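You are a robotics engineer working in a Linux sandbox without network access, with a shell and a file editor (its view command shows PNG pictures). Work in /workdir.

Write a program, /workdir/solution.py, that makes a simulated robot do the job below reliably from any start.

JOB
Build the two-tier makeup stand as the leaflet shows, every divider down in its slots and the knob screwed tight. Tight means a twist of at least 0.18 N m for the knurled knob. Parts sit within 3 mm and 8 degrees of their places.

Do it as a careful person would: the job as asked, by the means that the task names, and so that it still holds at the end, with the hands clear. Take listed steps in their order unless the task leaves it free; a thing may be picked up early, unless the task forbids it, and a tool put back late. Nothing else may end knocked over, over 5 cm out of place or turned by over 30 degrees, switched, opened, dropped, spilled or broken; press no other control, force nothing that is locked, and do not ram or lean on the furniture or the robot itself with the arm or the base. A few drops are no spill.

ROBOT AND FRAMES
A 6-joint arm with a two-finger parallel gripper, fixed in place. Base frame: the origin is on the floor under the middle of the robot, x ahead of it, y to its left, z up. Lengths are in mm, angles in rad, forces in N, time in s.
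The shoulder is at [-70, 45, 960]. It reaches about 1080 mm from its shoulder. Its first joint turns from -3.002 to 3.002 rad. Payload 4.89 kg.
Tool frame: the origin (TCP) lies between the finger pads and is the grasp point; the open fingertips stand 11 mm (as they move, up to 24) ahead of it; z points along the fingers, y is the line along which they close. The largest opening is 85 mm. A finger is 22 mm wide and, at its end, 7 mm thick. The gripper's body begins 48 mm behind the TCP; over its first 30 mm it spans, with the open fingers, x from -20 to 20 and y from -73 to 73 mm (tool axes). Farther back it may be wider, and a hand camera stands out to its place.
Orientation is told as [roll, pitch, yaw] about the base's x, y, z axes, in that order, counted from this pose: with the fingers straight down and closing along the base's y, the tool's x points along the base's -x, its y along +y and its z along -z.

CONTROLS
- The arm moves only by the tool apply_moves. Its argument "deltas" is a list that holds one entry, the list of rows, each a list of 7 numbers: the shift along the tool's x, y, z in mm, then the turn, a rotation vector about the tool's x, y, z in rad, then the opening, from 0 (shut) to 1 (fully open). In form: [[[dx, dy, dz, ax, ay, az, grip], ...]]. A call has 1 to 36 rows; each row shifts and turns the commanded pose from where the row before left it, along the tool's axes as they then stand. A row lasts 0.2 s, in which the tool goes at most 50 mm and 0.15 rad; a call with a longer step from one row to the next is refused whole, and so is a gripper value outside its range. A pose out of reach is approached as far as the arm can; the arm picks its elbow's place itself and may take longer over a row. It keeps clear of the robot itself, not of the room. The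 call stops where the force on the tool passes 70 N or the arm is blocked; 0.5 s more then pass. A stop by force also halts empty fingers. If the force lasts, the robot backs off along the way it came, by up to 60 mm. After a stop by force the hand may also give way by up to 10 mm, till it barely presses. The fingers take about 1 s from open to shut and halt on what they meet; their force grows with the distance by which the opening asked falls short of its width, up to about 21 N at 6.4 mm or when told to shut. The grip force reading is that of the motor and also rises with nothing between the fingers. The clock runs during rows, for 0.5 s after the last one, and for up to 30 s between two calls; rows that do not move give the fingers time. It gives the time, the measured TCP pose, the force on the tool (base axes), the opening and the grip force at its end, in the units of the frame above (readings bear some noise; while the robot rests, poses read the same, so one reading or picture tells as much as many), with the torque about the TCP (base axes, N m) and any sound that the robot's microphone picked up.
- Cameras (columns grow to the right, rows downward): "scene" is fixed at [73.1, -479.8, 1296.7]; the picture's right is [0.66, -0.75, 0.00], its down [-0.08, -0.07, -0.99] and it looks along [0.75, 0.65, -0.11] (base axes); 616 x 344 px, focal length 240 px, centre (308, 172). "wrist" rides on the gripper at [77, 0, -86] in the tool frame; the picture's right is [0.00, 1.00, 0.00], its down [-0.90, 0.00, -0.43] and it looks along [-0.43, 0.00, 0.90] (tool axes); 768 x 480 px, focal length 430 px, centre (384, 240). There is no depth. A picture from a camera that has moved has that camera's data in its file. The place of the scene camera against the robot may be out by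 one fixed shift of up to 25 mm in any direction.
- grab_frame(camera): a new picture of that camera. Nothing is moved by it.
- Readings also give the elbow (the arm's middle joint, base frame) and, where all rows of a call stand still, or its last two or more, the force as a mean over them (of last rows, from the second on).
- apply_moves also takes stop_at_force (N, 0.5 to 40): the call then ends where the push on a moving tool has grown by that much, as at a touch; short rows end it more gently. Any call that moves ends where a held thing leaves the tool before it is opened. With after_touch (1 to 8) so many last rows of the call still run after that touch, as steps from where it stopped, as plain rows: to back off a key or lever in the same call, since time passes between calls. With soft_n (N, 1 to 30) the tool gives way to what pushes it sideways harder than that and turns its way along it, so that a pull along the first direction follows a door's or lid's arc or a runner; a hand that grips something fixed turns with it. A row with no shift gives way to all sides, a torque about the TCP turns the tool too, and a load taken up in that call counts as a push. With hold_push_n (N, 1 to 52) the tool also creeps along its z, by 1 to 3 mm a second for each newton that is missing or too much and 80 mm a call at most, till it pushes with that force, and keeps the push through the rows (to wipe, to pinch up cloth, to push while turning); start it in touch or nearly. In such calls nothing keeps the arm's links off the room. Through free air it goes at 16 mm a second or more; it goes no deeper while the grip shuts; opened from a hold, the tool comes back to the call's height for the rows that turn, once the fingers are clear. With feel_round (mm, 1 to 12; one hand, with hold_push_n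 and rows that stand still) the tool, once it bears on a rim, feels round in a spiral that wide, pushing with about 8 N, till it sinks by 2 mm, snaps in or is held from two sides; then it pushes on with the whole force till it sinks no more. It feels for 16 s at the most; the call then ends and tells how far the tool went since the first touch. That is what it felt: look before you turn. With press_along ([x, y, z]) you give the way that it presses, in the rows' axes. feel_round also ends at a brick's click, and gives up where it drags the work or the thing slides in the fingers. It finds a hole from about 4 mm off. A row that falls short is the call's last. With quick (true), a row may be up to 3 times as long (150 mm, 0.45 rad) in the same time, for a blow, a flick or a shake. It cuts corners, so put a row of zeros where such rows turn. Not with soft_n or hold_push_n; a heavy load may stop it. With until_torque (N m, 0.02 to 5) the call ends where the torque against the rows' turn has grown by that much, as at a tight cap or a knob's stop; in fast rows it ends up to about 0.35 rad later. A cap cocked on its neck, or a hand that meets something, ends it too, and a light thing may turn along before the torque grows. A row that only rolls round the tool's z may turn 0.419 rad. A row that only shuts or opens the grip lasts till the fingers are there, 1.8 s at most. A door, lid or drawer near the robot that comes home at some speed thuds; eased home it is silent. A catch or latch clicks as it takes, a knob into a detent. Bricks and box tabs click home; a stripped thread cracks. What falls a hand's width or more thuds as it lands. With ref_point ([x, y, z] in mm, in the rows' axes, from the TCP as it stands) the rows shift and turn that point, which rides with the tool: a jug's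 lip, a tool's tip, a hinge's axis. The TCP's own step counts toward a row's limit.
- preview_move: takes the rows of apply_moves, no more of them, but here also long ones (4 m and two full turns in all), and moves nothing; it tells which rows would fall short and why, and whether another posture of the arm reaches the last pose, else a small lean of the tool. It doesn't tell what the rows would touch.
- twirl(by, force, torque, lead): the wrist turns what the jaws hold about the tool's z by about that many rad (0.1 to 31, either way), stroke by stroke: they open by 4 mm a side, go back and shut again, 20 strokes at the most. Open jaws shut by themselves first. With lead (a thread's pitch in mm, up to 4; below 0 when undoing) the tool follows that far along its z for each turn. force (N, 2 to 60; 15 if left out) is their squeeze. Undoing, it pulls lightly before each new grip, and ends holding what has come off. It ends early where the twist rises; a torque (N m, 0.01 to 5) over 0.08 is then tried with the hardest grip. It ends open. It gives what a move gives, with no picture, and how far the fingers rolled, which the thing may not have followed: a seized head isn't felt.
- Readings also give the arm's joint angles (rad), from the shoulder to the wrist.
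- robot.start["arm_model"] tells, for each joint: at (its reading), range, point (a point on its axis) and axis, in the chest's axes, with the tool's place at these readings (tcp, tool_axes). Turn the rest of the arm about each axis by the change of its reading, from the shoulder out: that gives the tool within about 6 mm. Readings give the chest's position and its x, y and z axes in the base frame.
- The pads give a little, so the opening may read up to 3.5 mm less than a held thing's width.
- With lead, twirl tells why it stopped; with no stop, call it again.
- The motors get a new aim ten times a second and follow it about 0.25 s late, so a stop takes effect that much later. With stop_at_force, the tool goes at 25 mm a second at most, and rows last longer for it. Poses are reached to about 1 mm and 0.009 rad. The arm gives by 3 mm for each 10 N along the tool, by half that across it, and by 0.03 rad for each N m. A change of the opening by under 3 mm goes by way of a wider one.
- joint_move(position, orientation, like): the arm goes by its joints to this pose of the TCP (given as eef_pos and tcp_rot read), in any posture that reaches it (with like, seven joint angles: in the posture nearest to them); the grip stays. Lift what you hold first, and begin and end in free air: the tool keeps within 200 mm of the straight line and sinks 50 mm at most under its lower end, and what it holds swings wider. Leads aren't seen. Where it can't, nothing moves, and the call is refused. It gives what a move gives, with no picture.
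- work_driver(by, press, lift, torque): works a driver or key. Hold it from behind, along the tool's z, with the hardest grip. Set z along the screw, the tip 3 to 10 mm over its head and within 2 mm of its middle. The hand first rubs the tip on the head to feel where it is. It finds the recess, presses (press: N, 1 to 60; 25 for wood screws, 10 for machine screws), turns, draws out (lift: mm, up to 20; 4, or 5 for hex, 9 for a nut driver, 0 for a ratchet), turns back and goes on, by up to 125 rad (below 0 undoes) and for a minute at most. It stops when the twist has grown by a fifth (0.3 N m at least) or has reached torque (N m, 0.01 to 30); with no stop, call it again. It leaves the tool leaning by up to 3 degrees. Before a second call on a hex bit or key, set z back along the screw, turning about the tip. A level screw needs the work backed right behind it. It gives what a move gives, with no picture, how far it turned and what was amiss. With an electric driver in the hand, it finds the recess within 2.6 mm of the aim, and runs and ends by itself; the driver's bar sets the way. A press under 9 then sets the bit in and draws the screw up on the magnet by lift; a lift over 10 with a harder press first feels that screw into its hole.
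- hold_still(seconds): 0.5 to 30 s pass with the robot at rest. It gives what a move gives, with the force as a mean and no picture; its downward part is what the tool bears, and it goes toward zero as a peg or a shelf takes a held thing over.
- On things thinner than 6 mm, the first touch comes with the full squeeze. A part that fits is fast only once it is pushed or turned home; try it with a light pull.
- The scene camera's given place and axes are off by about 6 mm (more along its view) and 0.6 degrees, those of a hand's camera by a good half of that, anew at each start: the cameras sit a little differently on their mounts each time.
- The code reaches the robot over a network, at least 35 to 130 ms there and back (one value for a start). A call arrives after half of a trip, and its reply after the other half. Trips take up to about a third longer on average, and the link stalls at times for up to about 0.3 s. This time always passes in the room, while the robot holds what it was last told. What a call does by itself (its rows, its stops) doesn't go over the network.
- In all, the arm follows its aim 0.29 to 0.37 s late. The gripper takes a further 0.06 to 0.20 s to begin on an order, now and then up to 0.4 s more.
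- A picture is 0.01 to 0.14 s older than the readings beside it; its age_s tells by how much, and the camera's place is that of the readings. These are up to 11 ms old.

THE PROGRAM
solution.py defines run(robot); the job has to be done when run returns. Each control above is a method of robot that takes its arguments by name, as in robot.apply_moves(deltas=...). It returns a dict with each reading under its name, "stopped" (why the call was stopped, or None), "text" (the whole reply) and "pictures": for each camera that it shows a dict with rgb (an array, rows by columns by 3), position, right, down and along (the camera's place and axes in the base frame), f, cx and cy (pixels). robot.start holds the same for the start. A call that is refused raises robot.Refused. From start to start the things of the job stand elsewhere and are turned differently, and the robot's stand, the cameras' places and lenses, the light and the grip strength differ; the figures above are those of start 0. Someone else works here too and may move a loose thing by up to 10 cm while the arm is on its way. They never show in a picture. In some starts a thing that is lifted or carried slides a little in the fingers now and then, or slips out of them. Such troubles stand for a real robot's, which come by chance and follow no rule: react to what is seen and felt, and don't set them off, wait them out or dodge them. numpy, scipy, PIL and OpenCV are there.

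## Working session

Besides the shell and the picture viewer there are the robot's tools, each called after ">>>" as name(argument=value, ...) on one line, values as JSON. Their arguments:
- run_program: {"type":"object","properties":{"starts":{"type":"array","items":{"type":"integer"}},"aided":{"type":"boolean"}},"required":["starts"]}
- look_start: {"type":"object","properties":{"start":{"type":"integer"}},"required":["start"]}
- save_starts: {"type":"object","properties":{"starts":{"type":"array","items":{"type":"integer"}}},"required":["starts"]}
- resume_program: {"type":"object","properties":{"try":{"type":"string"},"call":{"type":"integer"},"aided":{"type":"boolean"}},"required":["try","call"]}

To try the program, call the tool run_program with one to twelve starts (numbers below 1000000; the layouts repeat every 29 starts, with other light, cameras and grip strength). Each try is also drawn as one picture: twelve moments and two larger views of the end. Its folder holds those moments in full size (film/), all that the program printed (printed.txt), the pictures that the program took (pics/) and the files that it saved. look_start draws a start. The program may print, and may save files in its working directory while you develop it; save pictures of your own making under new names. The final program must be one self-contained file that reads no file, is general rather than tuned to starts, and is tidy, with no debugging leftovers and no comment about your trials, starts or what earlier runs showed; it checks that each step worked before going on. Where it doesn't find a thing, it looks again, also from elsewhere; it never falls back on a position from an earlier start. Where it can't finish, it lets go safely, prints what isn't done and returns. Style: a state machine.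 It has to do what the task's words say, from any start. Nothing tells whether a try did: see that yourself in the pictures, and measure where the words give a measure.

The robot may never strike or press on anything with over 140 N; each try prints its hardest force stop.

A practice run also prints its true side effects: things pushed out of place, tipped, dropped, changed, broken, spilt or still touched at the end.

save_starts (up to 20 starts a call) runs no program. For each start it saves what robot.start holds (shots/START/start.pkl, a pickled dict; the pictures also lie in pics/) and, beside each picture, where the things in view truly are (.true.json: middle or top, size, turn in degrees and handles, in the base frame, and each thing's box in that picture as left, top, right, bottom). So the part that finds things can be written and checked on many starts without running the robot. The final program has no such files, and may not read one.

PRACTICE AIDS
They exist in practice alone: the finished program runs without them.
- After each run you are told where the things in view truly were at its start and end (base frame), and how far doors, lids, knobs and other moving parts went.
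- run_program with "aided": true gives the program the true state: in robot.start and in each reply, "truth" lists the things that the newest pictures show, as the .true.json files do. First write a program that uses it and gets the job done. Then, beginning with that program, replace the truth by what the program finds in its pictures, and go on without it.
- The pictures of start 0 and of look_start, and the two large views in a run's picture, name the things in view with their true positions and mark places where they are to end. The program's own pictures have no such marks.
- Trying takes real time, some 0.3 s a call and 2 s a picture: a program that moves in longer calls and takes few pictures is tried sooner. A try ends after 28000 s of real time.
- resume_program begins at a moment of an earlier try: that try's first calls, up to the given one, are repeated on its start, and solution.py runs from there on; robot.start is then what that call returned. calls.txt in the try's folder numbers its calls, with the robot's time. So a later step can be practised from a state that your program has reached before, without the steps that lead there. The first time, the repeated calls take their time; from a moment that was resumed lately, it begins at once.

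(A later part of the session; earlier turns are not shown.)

```bash
cd /workdir; cat runs/010*/printed.txt | sed 's/  */ /g; s/None \[\]//' | cut -c1-260 | head -150
```

```text
th down [294. 594. 764.08] err [-0.2 0.2 -0.48] F [-0.5, -0.2, -0.2] M [-0.01, 0.02, 0.0] w 60.2 0.0 None ['mean force: [-0.18, -0.18, -0.12]']
grip [294. 594. 764.08] err [-0.2 0.2 -0.48] F [-0.3, 0.4, -0.6] M [-0.02, 0.01, 0.04] w 43.6 31.5 None ['mean force: [0.07, 0.19, -0.06]']
lifted [294. 594. 784.08] err [-0.3 0.5 -0.28] F [1.2, 0.1, -1.4] M [0.01, -0.01, -0.01] w 43.6 32.0 None ['mean force: [-0.14, -0.02, -1.25]']
over [488. 446. 909.08] err [-0.5 0.4 0.12] F [-0.6, -0.5, -0.7] M [0.02, 0.01, 0.03] w 43.6 31.9 None ['mean force: [0.15, -0.1, -1.46]']
th in [488. 446. 879.08] err [0.2 0. 0.52] F [0.4, -1.0, -1.0] M [0.01, 0.01, 0.01] w 43.6 32.0 None ['mean force: [-0.21, -0.08, -1.49]']
th low [488. 446. 832.] err [-0.3 -0.3 0. ] F [-0.4, -0.4, -1.7] M [0.02, 0.02, 0.04] w 43.6 32.2 None ['mean force: [-0.09, 0.21, -1.37]']
th palm [488. 446. 826.] err [ 0.3 0.4 -0.3] F [0.2, 0.1, -1.9] M [-0.02, -0.01, 0.0] w 43.6 32.3 None ['mean force: [0.08, 0.11, -1.28]']
grip [488. 446. 826.] err [0. 0. 0.1] F [0.5, 0.3, 0.7] M [0.02, 0.01, -0.03] w 43.6 0.3 None ['mean force: [-0.08, -0.24, -0.02]']
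grip [488. 446. 826.] err [ 0.1 -0.1 0.1] F [0.5, -0.6, 0.2] M [-0.01, 0.02, -0.02] w 59.7 0.4 None ['mean force: [0.42, -0.33, -0.21]']
td0 down [324.81 730.29 756.61] err [ 1.69 3.81 27.79] F [-0.1, 0.5, 2.9] M [-0.11, -0.11, 0.0] w 23.4 0.3 stopped in row 4: the force on the tool changed by as much as was asked; the commanded pose now lies on the row's line, as far along as the tool got ["st
grip [326.5 734.1 784.4] err [ 0.3 -0.3 -0.7] F [0.5, 0.7, -0.3] M [0.01, 0.03, -0.02] w 4.2 31.1 None ['mean force: [-0.05, 0.18, 1.58]']
lifted [326.5 734.1 804.4] err [-0.2 0.3 -0.1] F [-0.4, 0.9, 0.0] M [-0.03, -0.01, -0.02] w 4.2 30.7 None ['mean force: [0.27, 0.08, -0.21]']
over [523.42 426.37 830.61] err [-2.72 -0.17 12.39] F [-0.3, 0.3, -0.8] M [0.01, 0.02, 0.02] w 4.2 30.5 None ['mean force: [-0.11, 0.12, -0.41]']
 try -1.2 lat -2.71 -> -2.63 rad -2.34 z 9.49 [0.9, -0.2, 0.3] [-0.01, 0.01, -0.02]
 try -0.9 lat -2.49 -> -2.49 rad -2.30 z 8.89 [-0.5, -0.6, -0.7] [0.01, -0.01, 0.0]
 try -0.6 lat -2.59 -> -1.39 rad -2.57 z 10.09 [0.4, -0.4, -0.1] [0.0, -0.02, -0.01]
 try -0.3 lat -1.31 -> -1.57 rad -2.70 z 9.79 [-0.1, 0.1, -0.7] [0.0, 0.02, -0.01]
 try 0 lat -1.36 -> -1.78 rad -2.24 z 9.09 [0.5, -1.3, 0.8] [-0.03, 0.03, -0.01]
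 try 0.3 lat -0.64 -> -1.36 rad -2.93 z 10.19 [-0.5, 1.0, -0.3] [0.0, -0.03, 0.0]
 try 0.6 lat -0.88 -> -0.43 rad -2.30 z 9.19 [0.7, 0.1, -0.7] [-0.01, 0.01, -0.02]
 try 0.9 lat -0.45 -> 0.42 rad -2.20 z 9.39 [0.7, -0.7, -0.8] [0.05, -0.02, 0.0]
 try 1.2 lat -0.08 -> -0.26 rad -2.40 z 8.89 [0.3, -0.2, -0.3] [-0.02, -0.01, 0.01]
 try 0 lat -0.83 -> -1.60 rad -2.34 z 9.39 [0.2, 0.0, 0.9] [0.0, -0.02, -0.01]
mid [523.42 426.37 784.61] err [-1.52 -0.77 23.89] F [0.8, 1.1, 0.8] M [0.01, -0.05, 0.01] w 4.2 31.3 stopped in row 10: the force on the tool changed by as much as was asked; the commanded pose now lies on the row's line, as far along as the tool got ["stoppe
seat [521.9 425.6 763.61] err [ 0.6 0.4 44.89] F [1.0, 0.4, 0.5] M [-0.04, -0.04, 0.01] w 4.2 31.1 stopped in row 4: the force on the tool changed by as much as was asked; the commanded pose now lies on the row's line, as far along as the tool got ["stopped in
floor 797.8871936933668
grip [522.5 426. 808.5] err [-0.1 -0.1 0. ] F [0.1, 0.2, 0.0] M [0.0, -0.02, 0.01] w 18.3 0.0 None ['mean force: [0.19, 0.15, -0.03]']
td1 down [347.81 702.29 756.61] err [ 2.59 3.81 26.39] F [-0.9, -1.3, 5.3] M [-0.01, 0.04, -0.04] w 24.0 0.1 stopped in row 4: the force on the tool changed by as much as was asked; the commanded pose now lies on the row's line, as far along as the tool got ["
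grip [350.4 706.1 783. ] err [ 0.2 0. -0.1] F [0.9, 0.0, 4.2] M [-0.03, 0.02, -0.01] w 4.0 31.0 None ['mean force: [-0.34, -0.63, 4.48]']
lifted [350.4 706.1 803. ] err [-0.6 0.6 -2. ] F [0.2, -0.7, 0.3] M [-0.01, 0.03, 0.0] w 4.0 30.9 None ['mean force: [-0.1, 0.07, -0.08]']
over [507.63 481.42 830.61] err [-5.23 1.68 15.19] F [0.1, -0.5, -0.1] M [0.03, -0.02, 0.0] w 4.0 30.7 None ['mean force: [0.13, -0.15, -0.33]']
 try 0 lat 5.39 -> 5.09 rad -1.82 z 12.69 [0.4, 0.1, 0.1] [0.0, 0.01, 0.02]
mid [507.63 481.42 784.61] err [-3.23 -0.22 23.59] F [0.1, 0.4, 0.7] M [0.0, -0.03, 0.0] w 4.0 31.3 stopped in row 11: the force on the tool changed by as much as was asked; the commanded pose now lies on the row's line, as far along as the tool got ["stopped 
seat [504.4 481.2 763.61] err [ 0.5 0.3 44.69] F [0.6, 0.0, 0.0] M [-0.03, -0.02, -0.02] w 4.0 31.1 stopped in row 4: the force on the tool changed by as much as was asked; the commanded pose now lies on the row's line, as far along as the tool got ["stopped i
floor 797.6871936933668
grip [504.9 481.5 808.3] err [-0.1 0. 0. ] F [0.4, 0.0, 0.5] M [0.0, 0.01, 0.02] w 17.8 0.0 None ['mean force: [0.05, 0.05, 0.38]']
td2 down [389.19 689.71 756.61] err [ 2.11 5.19 24.99] F [0.1, -1.3, 6.6] M [-0.01, 0.05, -0.02] w 22.4 0.6 stopped in row 4: the force on the tool changed by as much as was asked; the commanded pose now lies on the row's line, as far along as the tool got ["s
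grip [391.3 694.9 781.6] err [-0.5 0.5 0.8] F [-0.3, 0.0, 8.1] M [-0.03, 0.07, -0.02] w 3.9 30.8 None ['mean force: [0.14, -0.36, 6.72]']
lifted [391.3 694.9 801.6] err [-1.5 0.7 -2.9] F [-0.5, -0.6, 0.5] M [0.02, -0.03, -0.01] w 3.9 31.4 None ['mean force: [-0.2, 0.06, -0.09]']
over [452.58 465.63 830.61] err [-4.48 0.37 5.29] F [-0.1, 0.6, 0.2] M [0.0, 0.01, 0.01] w 3.9 31.4 None ['mean force: [-0.03, 0.3, -0.3]']
 try 0 lat -1.85 -> -1.25 rad 3.63 z 2.69 [-1.1, 0.1, -0.5] [0.01, -0.01, 0.03]
mid [452.58 465.63 784.61] err [-2.78 0.47 23.49] F [-0.1, 0.8, 0.9] M [-0.01, -0.02, 0.0] w 3.9 30.6 stopped in row 9: the force on the tool changed by as much as was asked; the commanded pose now lies on the row's line, as far along as the tool got ["stopped
seat [449.8 466.1 763.61] err [ 0. -0.1 44.49] F [0.5, 0.4, 1.0] M [0.0, -0.03, 0.03] w 3.9 31.3 stopped in row 4: the force on the tool changed by as much as was asked; the commanded pose now lies on the row's line, as far along as the tool got ["stopped in r
floor 797.4871936933669
grip [449.8 466. 808.1] err [0. 0. 0.] F [0.0, -0.3, 0.3] M [-0.02, 0.0, 0.02] w 17.9 0.2 None ['mean force: [-0.25, -0.07, 0.13]']
td3 down [412.19 662.71 756.61] err [ 4.31 1.79 24.89] F [-1.9, -1.8, 6.8] M [-0.03, 0.17, 0.0] w 23.7 0.7 stopped in row 5: the force on the tool changed by as much as was asked; the commanded pose now lies on the row's line, as far along as the tool got ["st
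grip [416.5 664.5 781.5] err [0.4 0.5 0.8] F [-0.8, -0.3, 5.9] M [-0.07, 0.09, -0.01] w 4.2 30.8 None ['mean force: [-0.07, -0.84, 6.31]']
lifted [416.5 664.5 801.5] err [-0.9 0.2 -1.3] F [0.1, -0.3, 0.2] M [0.04, 0.03, -0.02] w 4.2 30.6 None ['mean force: [-0.19, -0.07, -0.24]']
over [468.37 410.58 830.61] err [-2.67 2.32 6.59] F [-0.8, -0.6, -0.6] M [-0.06, -0.02, -0.01] w 4.2 31.3 None ['mean force: [0.13, 0.0, -0.21]']
 try 0 lat 3.46 -> 3.71 rad -0.37 z 4.29 [0.7, 1.2, -0.5] [0.04, 0.0, 0.03]
mid [468.37 410.58 784.61] err [-1.27 0.72 8.09] F [-0.8, -0.2, 3.2] M [0.08, 0.0, 0.02] w 4.2 31.1 None ['mean force: [-0.1, -0.4, 2.28]']
seat [468.37 410.58 763.61] err [-1.27 0.62 28.99] F [0.1, -0.8, 0.8] M [0.03, -0.02, 0.03] w 4.2 31.1 stopped in row 4: the force on the tool changed by as much as was asked; the commanded pose now lies on the row's line, as far along as the tool got ["stoppe
floor 781.9871936933669
grip [467.1 411.2 792.6] err [ 1. -0.8 0.5] F [2.9, -0.7, 1.9] M [-0.03, -0.03, 0.02] w 18.1 0.0 None ['mean force: [2.22, -1.17, 1.2]']
grip [467.1 411.2 900. ] err [-3.9 2. 0.1] F [0.0, 0.1, -0.6] M [0.01, 0.03, -0.02] w 85.2 0.0 None ['mean force: [-0.23, 0.18, -0.12]']
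 [603. 215. 730.25] err [ 3.1 -1.2 35.15] F [0.9, -1.1, 3.6] M [-0.06, 0.01, 0.02] w 41.8 0.1 stopped in row 2: the force on the tool passed its limit at 70 N (the readings are from after the stop); the commanded pose is now the measured one ['stops so far: 1,
Traceback (most recent call last):
 File "solution.py", line 98, in run
 z0=pick('ut',c,y,746.5,22,40)-740
 ~~~~^^^^^^^^^^^^^^^^^^^^^^
 File "solution.py", line 60, in pick
 a.z(ztip-tip(w)+8); a.z(ztip-tip(w),step=1,hold=3,tag=name+' down',stop_at_force=5); a.snap(name+'_open')
 ~~~^^^^^^^^^^^^^^^^^^^^^^^^^^^^^^^^^^^^^^^^^^^^^^^^^^^^^^^^^^^^
 File "solution.py", line 34, in z
 def z(s,z,**kw): s.go([s.p[0],s.p[1],z],**kw)
 ~~~~^^^^^^^^^^^^^^^^^^^^^^^^
 File "solution.py", line 29, in go
 s.last=s.r.apply_moves(deltas=[[[float(x) for x in r] for r in rows]],**kw)
 ~~~~~~~~~~~~~~~^^^^^^^^^^^^^^^^^^^^^^^^^^^^^^^^^^^^^^^^^^^^^^^^^^^^^
Refused: the rows must be a list of 1 to 36 entries
```

```bash
cd /workdir; ls; ls tmp runs; cat solution.py; cat tmp/ba.py; cat tmp/geo.py; cat tmp/mk.py
```

```text
pics
runs
shots
solution.py
start0
tmp
runs:
002_start1
004_start1
005_start2
006_start2
007_start2
008_start10
008_start17
008_start2
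009_start10
009_start17
010_start10

tmp:
a.png
b.png
ba.py
c.png
geo.py
l0.png
l1.png
lf.py
lg.py
m2.py
mk.py
mont.py
p1.png
p2.png
p3.png
scenes0.png
scenes1.png
scenes2.png
tab.py
wr.png
import numpy as np, pickle, os
from scipy.spatial.transform import Rotation as Rot
np.set_printoptions(precision=2,suppress=True)
R0=np.diag([-1.,1,-1])
CAM=np.array([77.,0,-86]); CAL=np.array([-0.431,0,0.9024])
def Rof(rpy): return Rot.from_euler('xyz',rpy).as_matrix()@R0
def rpy(R): return Rot.from_matrix(R@R0.T).as_euler('xyz')
def tip(w): return -33+np.sqrt(57.5**2-(w/2-5.6)**2)
def d(a): return np.array([np.cos(a),np.sin(a),0])
def look(target,dist,az,el):
    tilt=np.pi/2-el-np.arcsin(0.431)
    R=Rof([0,-tilt,az])
    return np.array(target)-R@CAL*dist-R@CAM,R
class A:
    def __init__(s,robot):
        s.r=robot; s.last=robot.start; s.g=1.0; s.p,s.R=s.pose()
    def pose(s): return np.array(s.last['eef_pos'],float),Rof(s.last['tcp_rot'])
    def go(s,p,R=None,w=None,step=35,tag='',hold=0,**kw):
        if w is not None: s.g=w/85
        if R is None: R=s.R
        p=np.array(p,float)
        rv=Rot.from_matrix(s.R.T@R).as_rotvec()
        n=int(max(1,np.ceil(np.linalg.norm(p-s.p)/step),np.ceil(np.linalg.norm(rv)/0.14)))
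        rows=[]
        for i in range(n):
            Ri=s.R@Rot.from_rotvec(rv*i/n).as_matrix()
            rows.append(list(Ri.T@(p-s.p)/n)+list(rv/n)+[s.g])
        rows+=[[0]*6+[s.g]]*hold
        s.last=s.r.apply_moves(deltas=[[[float(x) for x in r] for r in rows]],**kw)
        s.p,s.R=p,R
        m=s.last
        if tag or m['stopped']: print(tag,p,'err',s.pose()[0]-p,'F',m['ft_force'],'M',m['moment'],'w',m['opening'],m['grasp_force'],m['stopped'],[l for l in m['text'].split('\n') if l.split(':')[0] not in ('clock','eef_pos','tcp_rot','ft_force','moment','opening','grasp_force','joint angles','elbow','chest position','chest axes','joints allow a turn about the tool\'s z of')])
        if m['stopped']: s.p=s.pose()[0]
    def z(s,z,**kw): s.go([s.p[0],s.p[1],z],**kw)
    def yaw(s): return rpy(s.R)[2]
    def over(s,xy,yaw,z,w=None):
        s.z(max(z,s.p[2]))
        y0=s.yaw();y0=(y0-0.7+np.pi)%(2*np.pi)-np.pi+0.7
        if abs(yaw-y0)>2.5: s.go(s.p,Rof([0,0,(yaw+y0)/2]))
        s.go([xy[0],xy[1],s.p[2]],Rof([0,0,yaw]),w=w)
    def grip(s,w,tag='grip'): s.go(s.p,w=w,tag=tag)
    def snap(s,name):
        r=s.r.grab_frame(camera='wrist'); r['state']=dict(s.last)
        pickle.dump(r,open(name+'.pkl','wb'))
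def near(a,ref,per): return (a-ref+per/2)%per-per/2+ref
def run(robot):
    a=A(robot)
    T={}
    for t in robot.start['truth']: T.setdefault(t['name'],[]).append((np.array(t['centre']),np.radians(t['yaw'])))
    B,by=T['stand base'][0]; B=B*[1,1,0]
    def views(tag,azs=(0.7,2.2,-0.8),z=790,dist=230):
        for k,az in enumerate(azs):
            p,R=look(B+[0,0,z],dist,az,np.radians(64.5))
            a.over(p,az,p[2]);a.z(p[2],hold=1);a.snap(f'{tag}{k}')
    views('cal',(0.7,2.2,3.4,-0.8,-2.0),790,250)
    p,R=look(B+[0,0,790],250,0.7,np.radians(90));a.over(p,0.7,p[2]);a.go(p,R,hold=1);a.snap('cal5')
    p,R=look(B+[0,0,790],280,0.7,np.radians(45));a.go(p,R,hold=1);a.snap('cal6')
    def pick(name,c,yaw,ztip,w,wopen):
        a.over(c,yaw,900,w=wopen); a.z(ztip-tip(w)+50,hold=1);a.snap(name+'_hov')
        a.z(ztip-tip(w)+8); a.z(ztip-tip(w),step=1,hold=3,tag=name+' down',stop_at_force=5); a.snap(name+'_open')
        a.grip(0); a.snap(name+'_shut')
        a.z(a.p[2]+20,step=4,hold=5,tag='lifted',stop_at_force=15)
        return ztip-tip(w)
    # tall hub
    c,y=T['tall hub'][0]; y=near(y+np.pi/4,0.7,np.pi/2)
    z0=pick('th',c,y,802-15,38,60)-740
    ty=near(by+np.pi/4,0.7,np.pi/2)
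    a.over(B,ty,z0+900); a.z(z0+885,step=1.5,hold=3,tag='over');a.snap('th_pre')
    a.z(z0+855,step=2,hold=3,tag='th in',stop_at_force=6)
    a.z(832,step=5,hold=3,tag='th low',stop_at_force=6);a.snap('th_low')
    a.z(826,step=1,hold=3,tag='th palm',stop_at_force=3)
    a.grip(44); a.snap('th_rel'); a.grip(60)
    views('hub',z=800,dist=220)
    def divider(name,c,y,L,H,k,ztop_hub,zfloor,probe):
        y=near(y,0.7,np.pi); 
        ang=by+k*np.pi/2; ty=near(ang,0.7,np.pi); sgn=np.sign(np.cos(ty-ang))
        off=-12 if L>70 else -5
        z0=pick(name,c+d(y)*off*sgn,y,746+H-25,4,24)-746
        tgt=B+d(ang)*(11.5+L/2+off)
        a.over(tgt,ty,z0+900); a.z(z0+ztop_hub+12); a.z(z0+ztop_hub+2,step=1,hold=3,tag='over');a.snap(name+'_pre')
        side=d(ty+np.pi/2)
        for i,o in enumerate(probe+[0,.5,-.5,1,-1,0,.5,-.5,1,-1,0,0]):
            a.go(tgt+side*o+[0,0,z0+ztop_hub+1.5],step=1)
            l0=(a.pose()[0]-tgt)@side
            a.z(z0+ztop_hub-3,step=1,stop_at_force=2.5)
            p=a.pose()[0]; print('   try',o,'lat %.2f -> %.2f rad %.2f z %.2f'%(l0,(p-tgt)@side,(p-tgt)@d(ang),p[2]-z0-ztop_hub),a.last['ft_force'],a.last['moment'])
            if i>=len(probe) and not a.last['stopped'] and a.last['ft_force'][2]<2.5: break
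            a.z(z0+ztop_hub+1.5,step=2)
        a.snap(name+'_in')
        a.z(z0+zfloor+18,step=4,hold=3,stop_at_force=6,tag='mid')
        a.z(z0+zfloor-3,step=1.5,hold=3,stop_at_force=6,tag='seat'); print('floor',a.pose()[0][2]-z0)
        a.snap(name+'_seat');a.grip(18)
    for k,(c,y) in enumerate(T['tall divider']):
        divider('td%d'%k,c,y,82,60,k,818,756,[-1.2,-.9,-.6,-.3,0,.3,.6,.9,1.2] if k==0 else [])
        a.z(900)
    a.grip(85);views('tds',z=800,dist=220)
    c,y=T['upper tier'][0]; y=near(y+np.pi/4,0.7,np.pi/2)
    z0=pick('ut',c,y,746.5,22,40)-740
    ty=near(by+np.pi/4,0.7,np.pi/2)
    a.over(B,ty,z0+900); a.z(z0+885,step=1.5,hold=3,tag='over');a.snap('ut_pre')
    a.z(z0+850,step=2,hold=3,tag='ut in',stop_at_force=6)
    a.z(z0+814,step=2,hold=3,tag='ut seat',stop_at_force=6);print('seat',a.pose()[0][2]-z0);a.snap('ut_seat');a.grip(36)
    a.z(920);a.grip(85);views('tier',(0.7,),z=830,dist=200)
    c,y=T['short hub'][0]; y=near(y+np.pi/4,0.7,np.pi/2)
    z0=pick('sh',c,y,770-22,38,60)-740
    a.over(B,ty,z0+900); a.z(z0+885,step=1.5,hold=3,tag='over');a.snap('sh_pre')
    a.z(z0+830,step=2,hold=3,tag='sh seat',stop_at_force=6);print('seat',a.pose()[0][2]-z0);a.snap('sh_seat');a.grip(55)
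    a.z(920);a.grip(85);views('shub',z=850,dist=180)
    for k,(c,y) in enumerate(T['short divider']):
        divider('sd%d'%k,c,y,60,40,k,865,823,[])
        a.z(920)
    a.grip(85);views('sds',z=850,dist=180)
    c,y=T['top disc'][0]
    z0=pick('di',c,0.7,741.8,50,70)-740
    a.over(B,ty,z0+900); a.z(z0+885,step=1.5,hold=3,tag='over');a.snap('di_pre')
    a.z(z0+861,step=1.5,hold=3,tag='di seat',stop_at_force=5);print('seat',a.pose()[0][2]-z0);a.snap('di_seat');a.grip(60)
    a.z(920);a.grip(85);views('disc',(0.7,),z=860,dist=170)
    c,y=T['knurled knob'][0]
    z0=pick('kn',c,0.7,746,30,50)-740
    a.over(B,ty,z0+900); a.z(z0+885,step=1.5,hold=3,tag='over');a.snap('kn_pre')
    a.z(z0+872,step=1,hold=3,tag='kn seat',stop_at_force=4);print('seat',a.pose()[0][2]-z0);a.snap('kn_seat')
    for i in range(4):
        a.last=robot.twirl(by=20,force=15,torque=0.25,lead=1.25);print(a.last['text']);a.snap('tw%d'%i)
        if a.last['stopped']:break
    a.p,a.R=a.pose();a.g=a.last['opening']/85
    a.z(930);a.grip(85);views('end',z=860,dist=200)
import pickle,numpy as np,cv2
from scipy.spatial.transform import Rotation as Rot
from scipy.optimize import least_squares
from scipy.ndimage import map_coordinates,gaussian_filter1d
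from PIL import Image
np.set_printoptions(precision=3,suppress=True,linewidth=200)
def load(run,n):
    p=pickle.load(open(f'{run}/{n}.pkl','rb'))['pictures']['wrist']
    R=np.array([p['right'],p['down'],p['along']]).T
    U,_,V=np.linalg.svd(R)
    return dict(n=n,rgb=p['rgb'],g=p['rgb'].astype(np.float32).mean(2),R=U@V,t=np.array(p['position']),f=p['f'])
def proj(v,cal,P):
    R=v['R']@Rot.from_rotvec(cal[3:6]*1e-3).as_matrix(); t=v['t']+v['R']@cal[:3]
    q=(P-t)@R; x=q[:,:2]/q[:,2:]
    x=x*(1+cal[7]*1e-2*(x**2).sum(1,keepdims=True))
    return x*(v['f']+cal[6])+[383.5+cal[8],239.5+cal[9]]
def ray(v,cal,uv):
    R=v['R']@Rot.from_rotvec(cal[3:6]*1e-3).as_matrix(); t=v['t']+v['R']@cal[:3]
    x=(np.atleast_2d(uv)-[383.5+cal[8],239.5+cal[9]])/(v['f']+cal[6]); x0=x.copy()
    for i in range(5): x=x0/(1+cal[7]*1e-2*(x**2).sum(1,keepdims=True))
    return t,np.c_[x,np.ones(len(x))]@R.T
def circ(c,r,a): return np.c_[c[0]+r*np.cos(a),c[1]+r*np.sin(a),c[2]+0*a]
def search(v,uv,n,w,pol=-1):
    s=np.arange(-w-2,w+2.01,0.25)
    P=uv[:,None]+n[:,None]*s[None,:,None]
    I=map_coordinates(v['g'],[P[...,1],P[...,0]],order=3,mode='nearest')
    G=pol*gaussian_filter1d(I,2,axis=1,order=1)*4
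    G[:,:8]=0;G[:,-8:]=0
    k=G.argmax(1).clip(1,len(s)-2);i=np.arange(len(k));a,b,c=G[i,k-1],G[i,k],G[i,k+1]
    d=s[k]+0.25*0.5*(a-c)/np.minimum(a-2*b+c,-1e-6)
    ok=(b>10)&(uv[:,0]>8)&(uv[:,0]<760)&(uv[:,1]>8)&(uv[:,1]<472)&(np.abs(d)<w-0.3)
    ok&=~((uv[:,1]>295)&((uv[:,0]<240)|(uv[:,0]>505)))
    return uv+n*d[:,None],ok
if __name__=='__main__':
    run='runs/005_start2'
    objs={'base':([309,590,772,97],['b%d'%i for i in range(8)]+['p0','p1','r0','r1','r2','g0']),
          'tier':([570,337,758,76],['u0','u1','u2','u3'])}
    V={n:load(run,n) for o in objs.values() for n in o[1]}
    for free in ([0,1,2,3,4,5],[0,1,2,3,4,5,6],[0,1,2,3,4,5,6,7],list(range(10))):
        cal=np.zeros(10); X=np.array([o[0] for o in objs.values()],float)
        A=np.linspace(0,2*np.pi,180,endpoint=False)
        for w in (16,10,6,3,2,2):
            obs=[]
            for k,(nm,o) in enumerate(objs.items()):
                for n in o[1]:
                    v=V[n];uv=proj(v,cal,circ(X[k],X[k][3],A));t=proj(v,cal,circ(X[k],X[k][3],A+1e-3))-uv
                    nn=np.c_[t[:,1],-t[:,0]];nn/=np.linalg.norm(nn,axis=1,keepdims=True)
                    o2=proj(v,cal,circ(X[k],X[k][3]+1,A))-uv;nn*=np.sign((nn*o2).sum(1))[:,None]
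                    m,ok=search(v,uv,nn,w)
                    if w<=3: # silhouette side only
                        ok&=((v['t'][:2]-X[k][:2])@np.array([np.cos(A),np.sin(A)]))<X[k][3]
                    obs.append((k,v,A[ok],m[ok],nn[ok]))
            def res(x,split=False):
                c=cal.copy();c[free]=x[:len(free)];Y=x[len(free):].reshape(-1,4)
                r=[((proj(v,c,circ(Y[k],Y[k][3],a))-m)*nn).sum(1) for k,v,a,m,nn in obs]
                return r if split else np.concatenate(r)
            s=least_squares(res,np.r_[cal[free],X.ravel()],loss='cauchy',f_scale=w/6)
            cal[free]=s.x[:len(free)];X=s.x[len(free):].reshape(-1,4)
        print(cal,X,np.sqrt(np.mean(s.fun**2)),np.median(abs(s.fun)))
        print([(o[1]['n'],len(r),round(float(np.std(r)),2),round(float(np.mean(r)),2)) for o,r in zip(obs,res(s.x,True))])
        print(np.sqrt(np.diag(np.linalg.inv(s.jac.T@s.jac)))*0.2)
import sys;sys.path.insert(0,'tmp')
from ba import *
cal=np.array([2.093,-2.262,3.099,-1.622,4.89,3.061,0,0,0,0]);run='runs/005_start2'
def rect(n,o,ex,ey,xr,yr,S,step=2,lab=''):
    v=load(run,n);o,ex,ey=map(lambda a:np.array(a,float),(o,ex,ey))
    xs=np.arange(xr[0],xr[1],1/S);ys=np.arange(yr[1],yr[0],-1/S);X,Y=np.meshgrid(xs,ys)
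    uv=proj(v,cal,o+X.reshape(-1,1)*ex+Y.reshape(-1,1)*ey).reshape(*X.shape,2).astype(np.float32)
    a=cv2.remap(v['rgb'],uv[...,0],uv[...,1],cv2.INTER_CUBIC);b=a.copy()
    for x in range(int(np.ceil(xr[0]/step))*step,int(xr[1])+1,step):
        u=int(round((x-xr[0])*S));cv2.line(b,(u,0),(u,9999),(255,0,0) if x%10==0 else (0,120,255),1)
        if x%10==0:cv2.putText(a,str(x),(u+2,30),0,0.45,(255,0,0));cv2.putText(b,str(x),(u+2,30),0,0.45,(255,0,0))
    for y in range(int(np.ceil(yr[0]/step))*step,int(yr[1])+1,step):
        u=int(round((yr[1]-y)*S));cv2.line(b,(0,u),(9999,u),(255,0,0) if y%10==0 else (0,120,255),1)
        if y%10==0:cv2.putText(a,str(y),(2,u-2),0,0.45,(255,0,0));cv2.putText(b,str(y),(2,u-2),0,0.45,(255,0,0))
    a=cv2.addWeighted(a,.65,b,.35,0);cv2.putText(a,n+lab,(5,14),0,0.5,(255,255,0));return a
def d(a): a=np.radians(a);return np.array([np.cos(a),np.sin(a),0])
def save(rows,f):
    rr=[]
    for r in rows:
        H=max(a.shape[0] for a in r);rr.append(np.hstack([np.pad(a,((0,H-a.shape[0]),(0,4),(0,0))) for a in r]))
    W=max(a.shape[1] for a in rr);Image.fromarray(np.vstack([np.pad(a,((0,4),(0,W-a.shape[1]),(0,0))) for a in rr])).save(f)
if __name__=='__main__':
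    B=np.array([308.97,590.06,0]);Z=[0,0,1];U=np.array([569.9,337.57,0])
    save([[rect('p3',B,d(-19),Z,(-12,12),(852,886),14),rect('p2',B-d(116)*5.6,d(26),Z,(-12,12),(852,886),14),rect('p0',B+[0,0,860],d(26),d(116),(-12,12),(-17,17),14),rect('p2',B-d(116)*5.6,d(26),Z,(-12,12),(742,776),14)],
      [rect('r0',B+[0,0,770],d(-64),d(26),(78,100),(-12,12),16),rect('r1',B+[0,0,770],d(-64),d(26),(78,100),(-12,12),16),rect('p3',B+d(116)*86,d(26),Z,(-12,12),(750,774),16),rect('u2',U+[0,0,754],d(89),d(179),(-12,12),(-12,12),16)],
      [rect('u4',U+d(-1)*63,d(89),Z,(-12,12),(738,762),16),rect('u4',U-d(-1)*6,d(89),Z,(-12,12),(738,762),16),rect('u1',U+[0,0,756],d(-1),d(89),(56,78),(-12,12),16),rect('s1',[427,413,770],d(40),d(130),(-20,20),(-20,20),9.6)]],'tmp/a.png')
import pickle,numpy as np,cv2,sys
from PIL import Image
# usage: mk.py run out cols crop(x0,y0,x1,y1) scale names...
run,out,cols,crop,sc=sys.argv[1:6]; cols=int(cols); sc=float(sc); x0,y0,x1,y1=map(int,crop.split(','))
ims=[]
for n in sys.argv[6:]:
    if n[0].isdigit(): a=np.array(Image.open(f'{run}/pics/{int(n):03d}_wrist.png').convert('RGB'))
    else: a=pickle.load(open(f'{run}/{n}.pkl','rb'))['pictures']['wrist']['rgb']
    a=cv2.resize(a[y0:y1,x0:x1],None,fx=sc,fy=sc,interpolation=cv2.INTER_CUBIC if sc>1 else cv2.INTER_AREA).copy();cv2.putText(a,n,(5,20),0,0.7,(255,0,0),2);ims.append(a)
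while len(ims)%cols: ims.append(ims[0]*0)
Image.fromarray(np.vstack([np.hstack(ims[i:i+cols]) for i in range(0,len(ims),cols)])).save(out)
```

```bash
cd /workdir; cat tmp/tab.py; python3 tmp/tab.py | head -70; cat shots/10/pics/*wrist*.true.json | head -c 5000
```

```text
import json,numpy as np
for s in range(40):
    T={}
    for c in('scene','wrist'):
        for t in json.load(open(f'shots/{s}/pics/000_{c}.true.json'))['things']:
            T[(t['name'],tuple(t['centre']))]=t
    print(s,' | '.join(f"{''.join(w[:2] for w in k[0].split())} {k[1][0]:.0f},{k[1][1]:.0f},{k[1][2]:.0f} {t['yaw']:.0f}" for k,t in T.items() if 'l divider' not in k[0] and 't divider' not in k[0]))
    if s in (1,2,7): print({(k[0],tuple(t['size']),tuple(t['foot_top_z'])) for k,t in T.items()})
0 stba 505,565,811 -43 | tahu 667,600,771 -124 | shhu 589,362,755 60 | upti 705,288,749 123 | todi 337,628,744 -67 | knkn 468,740,752 74
1 stba 550,591,811 23 | tahu 284,552,771 136 | shhu 371,468,755 83 | upti 645,307,749 -33 | todi 236,610,744 -54 | knkn 479,813,752 -62 | diho 757,428,749 -22 | diho 305,704,749 -65
{('divider holder', (156.0, 44.0, 18.0), (740.0, 758.0)), ('top disc', (50.0, 50.0, 9.0), (740.0, 749.0)), ('knurled knob', (30.0, 30.0, 25.0), (740.0, 765.0)), ('tall hub', (38.0, 38.0, 62.0), (740.0, 802.0)), ('stand base', (196.0, 196.0, 142.0), (740.0, 882.0)), ('short divider', (60.0, 4.0, 40.0), (746.0, 786.0)), ('short hub', (38.0, 38.0, 30.0), (740.0, 770.0)), ('upper tier', (152.0, 152.0, 18.0), (740.0, 758.0)), ('divider holder', (156.0, 60.0, 18.0), (740.0, 758.0)), ('tall divider', (82.0, 4.0, 60.0), (746.0, 806.0))}
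2 stba 309,590,811 -64 | tahu 435,706,771 80 | shhu 427,413,755 -140 | upti 570,337,749 89 | todi 78,852,744 143 | knkn 58,639,752 119 | diho 236,885,749 -37
{('top disc', (50.0, 50.0, 9.0), (740.0, 749.0)), ('knurled knob', (30.0, 30.0, 25.0), (740.0, 765.0)), ('tall hub', (38.0, 38.0, 62.0), (740.0, 802.0)), ('stand base', (196.0, 196.0, 142.0), (740.0, 882.0)), ('short divider', (60.0, 4.0, 40.0), (746.0, 786.0)), ('short hub', (38.0, 38.0, 30.0), (740.0, 770.0)), ('upper tier', (152.0, 152.0, 18.0), (740.0, 758.0)), ('divider holder', (156.0, 60.0, 18.0), (740.0, 758.0)), ('tall divider', (82.0, 4.0, 60.0), (746.0, 806.0))}
3 stba 496,658,811 44 | tahu 520,474,771 -51 | shhu 255,464,755 153 | upti 684,367,749 46 | todi 392,517,744 -137 | knkn 449,837,752 -95
4 stba 545,634,811 -71 | tahu 291,766,771 173 | shhu 297,682,755 46 | upti 659,368,749 171 | todi 131,816,744 20 | knkn 349,719,752 116
5 stba 590,565,811 -46 | tahu 548,822,771 13 | shhu 575,373,755 165 | upti 768,270,749 -47 | todi 209,733,744 -148 | knkn 475,486,752 118
6 stba 564,616,811 42 | tahu 217,653,771 90 | shhu 728,498,755 -178 | upti 692,285,749 -68 | todi 157,897,744 -177 | diho 439,831,749 -35
7 stba 446,584,811 -43 | tahu 252,717,771 -85 | shhu 537,434,755 140 | upti 636,309,749 26 | todi 372,906,744 -150 | knkn 282,556,752 145
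{('top disc', (50.0, 50.0, 9.0), (740.0, 749.0)), ('knurled knob', (30.0, 30.0, 25.0), (740.0, 765.0)), ('tall hub', (38.0, 38.0, 62.0), (740.0, 802.0)), ('stand base', (196.0, 196.0, 142.0), (740.0, 882.0)), ('short divider', (60.0, 4.0, 40.0), (746.0, 786.0)), ('short hub', (38.0, 38.0, 30.0), (740.0, 770.0)), ('upper tier', (152.0, 152.0, 18.0), (740.0, 758.0)), ('tall divider', (82.0, 4.0, 60.0), (746.0, 806.0))}
8 stba 437,627,811 -77 | tahu 479,416,771 18 | shhu 305,502,755 110 | upti 706,280,749 113 | todi 182,639,744 -110 | knkn 251,577,752 -131
9 stba 648,616,811 78 | tahu 470,540,771 -76 | shhu 747,337,755 -49 | upti 821,197,749 88 | todi 270,732,744 -74 | knkn 492,899,752 134
10 stba 488,446,811 -29 | tahu 294,594,771 94 | shhu 720,404,755 7 | upti 603,215,749 8 | todi 235,644,744 120 | knkn 385,573,752 -66 | diho 369,696,749 -50
11 stba 444,559,811 49 | tahu 293,757,771 115 | shhu 246,690,755 -133 | upti 647,331,749 -43 | todi 406,732,744 -129
12 stba 728,-150,811 47 | tahu 734,198,771 -125 | shhu 527,-187,755 167 | upti 637,-481,749 132 | todi 854,129,744 112 | knkn 501,85,752 -74 | diho 624,129,749 -124
13 stba 504,551,811 124 | tahu 370,388,771 47 | shhu 334,479,755 -39 | upti 661,246,749 -18 | todi 385,719,744 -8 | knkn 165,726,752 8 | diho 740,386,749 -47 | diho 261,629,749 -19
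14 stba 507,668,811 -61 | tahu 139,900,771 132 | shhu 273,677,755 -175 | upti 580,421,749 -37 | todi 147,750,744 49 | knkn 26,801,752 140
15 stba 539,605,811 -50 | tahu 363,558,771 -31 | shhu 531,366,755 154 | upti 672,315,749 -63 | todi 170,878,744 -94 | knkn 457,865,752 149 | diho 316,822,749 -17
16 stba 571,528,811 18 | tahu 341,577,771 7 | shhu 428,420,755 -99 | upti 721,222,749 -136 | todi 275,653,744 65 | knkn 415,812,752 40 | diho 358,718,749 -38
17 stba 554,612,811 -94 | tahu 237,598,771 -63 | shhu 587,295,755 128 | upti 682,201,749 46 | todi 385,502,744 62 | knkn 88,802,752 164 | diho 732,432,749 -41
18 stba 468,462,811 45 | tahu 569,666,771 140 | shhu 839,294,755 -178 | upti 631,313,749 -54 | todi 516,716,744 -133 | knkn 331,580,752 -114
19 stba 487,643,811 30 | tahu 197,660,771 -102 | shhu 315,730,755 43 | upti 653,386,749 77 | todi 286,569,744 -38 | knkn 167,761,752 62
20 stba 662,631,811 137 | tahu 310,936,771 -106 | shhu 453,646,755 -51 | upti 778,336,749 -133 | todi 567,879,744 105 | knkn 415,685,752 135
21 stba 549,490,811 131 | tahu 395,579,771 -149 | shhu 706,379,755 -120 | upti 799,240,749 -129 | todi 294,619,744 -162
22 stba 427,673,811 68 | tahu 123,657,771 50 | shhu 304,449,755 -142 | upti 696,329,749 135 | todi 51,856,744 158 | knkn 123,930,752 -96
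23 stba 513,607,811 -128 | tahu 259,755,771 24 | shhu 304,609,755 -48 | upti 722,287,749 -126 | todi 408,739,744 -157 | knkn 168,841,752 133
24 stba 587,491,811 -132 | tahu 541,722,771 169 | shhu 550,321,755 28 | upti 760,158,749 -62 | todi 365,916,744 160 | knkn 382,529,752 116 | diho 796,393,749 -84
25 stba 502,697,811 -140 | tahu 155,768,771 -174 | shhu 548,352,755 100 | upti 742,267,749 -43 | todi 374,604,744 30 | knkn 260,652,752 -98 | diho 676,563,749 -26
26 stba 430,566,811 -44 | tahu 253,516,771 58 | shhu 351,436,755 40 | upti 682,356,749 -64 | todi 506,715,744 113 | knkn 195,605,752 159 | diho 287,760,749 -9
27 stba 478,567,811 56 | tahu 377,779,771 130 | shhu 647,496,755 154 | upti 622,292,749 133 | todi 280,916,744 -165 | knkn 232,577,752 -175 | diho 294,705,749 -43
28 stba 450,621,811 58 | tahu 277,691,771 -130 | shhu 175,651,755 -170 | upti 578,390,749 47 | todi 208,901,744 11 | knkn 277,559,752 -6 | diho 704,480,749 -20
29 stba 505,565,811 -43 | tahu 667,600,771 -124 | shhu 589,362,755 60 | upti 705,288,749 123 | todi 337,628,744 -67 | knkn 468,741,752 74
30 stba 550,591,811 23 | tahu 284,552,771 136 | shhu 371,468,755 83 | upti 645,307,749 -33 | todi 236,610,744 -54 | knkn 479,813,752 -62 | diho 305,704,749 -65
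31 stba 309,590,811 -64 | tahu 435,706,771 80 | shhu 427,413,755 -140 | upti 570,337,749 89 | todi 78,852,744 143 | knkn 58,639,752 119
32 stba 496,658,811 44 | tahu 520,474,771 -51 | shhu 255,464,755 153 | upti 684,367,749 46 | todi 392,517,744 -137 | knkn 449,837,752 -95 | diho 212,727,749 -15
33 stba 545,634,811 -71 | tahu 291,766,771 173 | shhu 297,682,755 46 | upti 659,368,749 171 | todi 131,816,744 20 | knkn 349,719,752 116 | diho 389,824,749 -35
34 stba 590,565,811 -46 | tahu 548,822,771 13 | shhu 575,373,755 165 | upti 768,270,749 -47 | todi 209,733,744 -148 | knkn 475,486,752 118
35 stba 564,616,811 42 | tahu 217,653,771 90 | shhu 728,498,755 -178 | upti 692,285,749 -68 | todi 157,897,744 -177 | knkn 251,833,752 -35
36 stba 446,585,811 -43 | tahu 252,717,771 -85 | shhu 537,434,755 140 | upti 636,309,749 26 | todi 372,906,744 -150 | knkn 281,556,752 145
37 stba 438,627,811 -77 | tahu 479,415,771 18 | shhu 305,501,755 110 | upti 706,280,749 113 | todi 183,639,744 -110 | knkn 251,577,752 -132
38 stba 648,616,811 78 | tahu 470,540,771 -76 | shhu 747,337,755 -49 | upti 821,197,749 88 | todi 270,732,744 -74 | knkn 492,899,752 134
39 stba 488,446,811 -29 | tahu 294,594,771 94 | shhu 720,405,755 7 | upti 603,215,749 8 | todi 235,645,744 120 | knkn 385,574,752 -66
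{"time_s": 0.0, "things": [{"name": "stand base", "centre": [488.0, 446.0, 811.0], "size": [196.0, 196.0, 142.0], "yaw": -29.0, "tilt": 0, "foot_top_z": [740.0, 882.0], "box": [344, 316, 526, 480]}, {"name": "tall hub", "centre": [294.0, 594.0, 771.0], "size": [38.0, 38.0, 62.0], "yaw": 94.0, "tilt": 0, "foot_top_z": [740.0, 802.0], "box": [579, 208, 659, 278]}, {"name": "short hub", "centre": [720.0, 404.0, 755.0], "size": [38.0, 38.0, 30.0], "yaw": 7.0, "tilt": 0, "foot_top_z": [740.0, 770.0]}, {"name": "upper tier", "centre": [603.0, 215.0, 749.0], "size": [152.0, 152.0, 18.0], "yaw": 8.0, "tilt": 0, "foot_top_z": [740.0, 758.0], "box": [207, 409, 302, 480]}, {"name": "tall divider", "centre": [334.0, 738.0, 776.0], "size": [82.0, 4.0, 60.0], "yaw": 40.0, "tilt": 0, "foot_top_z": [746.0, 806.0], "box": [725, 237, 768, 305]}, {"name": "tall divider", "centre": [357.0, 710.0, 776.0], "size": [82.0, 4.0, 60.0], "yaw": 40.0, "tilt": 0, "foot_top_z": [746.0, 806.0], "box": [687, 259, 768, 352]}, {"name": "tall divider", "centre": [380.0, 682.0, 776.0], "size": [82.0, 4.0, 60.0], "yaw": 40.0, "tilt": 0, "foot_top_z": [746.0, 806.0], "box": [652, 280, 729, 371]}, {"name": "tall divider", "centre": [403.0, 655.0, 776.0], "size": [82.0, 4.0, 60.0], "yaw": 40.0, "tilt": 0, "foot_top_z": [746.0, 806.0], "box": [618, 300, 691, 390]}, {"name": "short divider", "centre": [761.0, 339.0, 766.0], "size": [60.0, 4.0, 40.0], "yaw": 54.0, "tilt": 0, "foot_top_z": [746.0, 786.0]}, {"name": "short divider", "centre": [790.0, 318.0, 766.0], "size": [60.0, 4.0, 40.0], "yaw": 54.0, "tilt": 0, "foot_top_z": [746.0, 786.0]}, {"name": "short divider", "centre": [819.0, 297.0, 766.0], "size": [60.0, 4.0, 40.0], "yaw": 54.0, "tilt": 0, "foot_top_z": [746.0, 786.0]}, {"name": "short divider", "centre":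 [849.0, 276.0, 766.0], "size": [60.0, 4.0, 40.0], "yaw": 54.0, "tilt": 0, "foot_top_z": [746.0, 786.0]}, {"name": "top disc", "centre": [235.0, 644.0, 744.0], "size": [50.0, 50.0, 9.0], "yaw": 120.0, "tilt": 0, "foot_top_z": [740.0, 749.0], "box": [643, 137, 707, 195]}, {"name": "knurled knob", "centre": [385.0, 573.0, 752.0], "size": [30.0, 30.0, 25.0], "yaw": -66.0, "tilt": 0, "foot_top_z": [740.0, 765.0], "box": [548, 299, 584, 332]}, {"name": "divider holder", "centre": [369.0, 696.0, 749.0], "size": [156.0, 60.0, 18.0], "yaw": -50.0, "tilt": 0, "foot_top_z": [740.0, 758.0], "box": [601, 229, 768, 361]}]}
```

View /workdir/start0/pics/000_wrist.png

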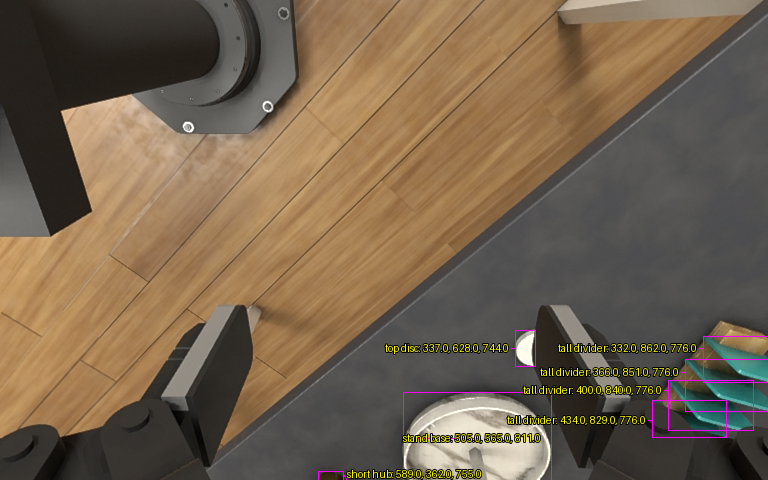

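```bash
cd /workdir; python3 tmp/mk.py runs/010_start10 tmp/a.png 3 0,0,768,480 0.66 th_hov th_open th_shut th_pre th_low hub0; ls runs/010_start10 | head -80
```

```text
cal0.pkl
cal1.pkl
cal2.pkl
cal3.pkl
cal4.pkl
cal5.pkl
cal6.pkl
calls.txt
film
film.png
hub0.pkl
hub1.pkl
hub2.pkl
pics
printed.txt
solution.py
td0_hov.pkl
td0_in.pkl
td0_open.pkl
td0_pre.pkl
td0_seat.pkl
td0_shut.pkl
td1_hov.pkl
td1_in.pkl
td1_open.pkl
td1_pre.pkl
td1_seat.pkl
td1_shut.pkl
td2_hov.pkl
td2_in.pkl
td2_open.pkl
td2_pre.pkl
td2_seat.pkl
td2_shut.pkl
td3_hov.pkl
td3_in.pkl
td3_open.pkl
td3_pre.pkl
td3_seat.pkl
td3_shut.pkl
tds0.pkl
tds1.pkl
tds2.pkl
th_hov.pkl
th_low.pkl
th_open.pkl
th_pre.pkl
th_rel.pkl
th_shut.pkl
ut_hov.pkl
```

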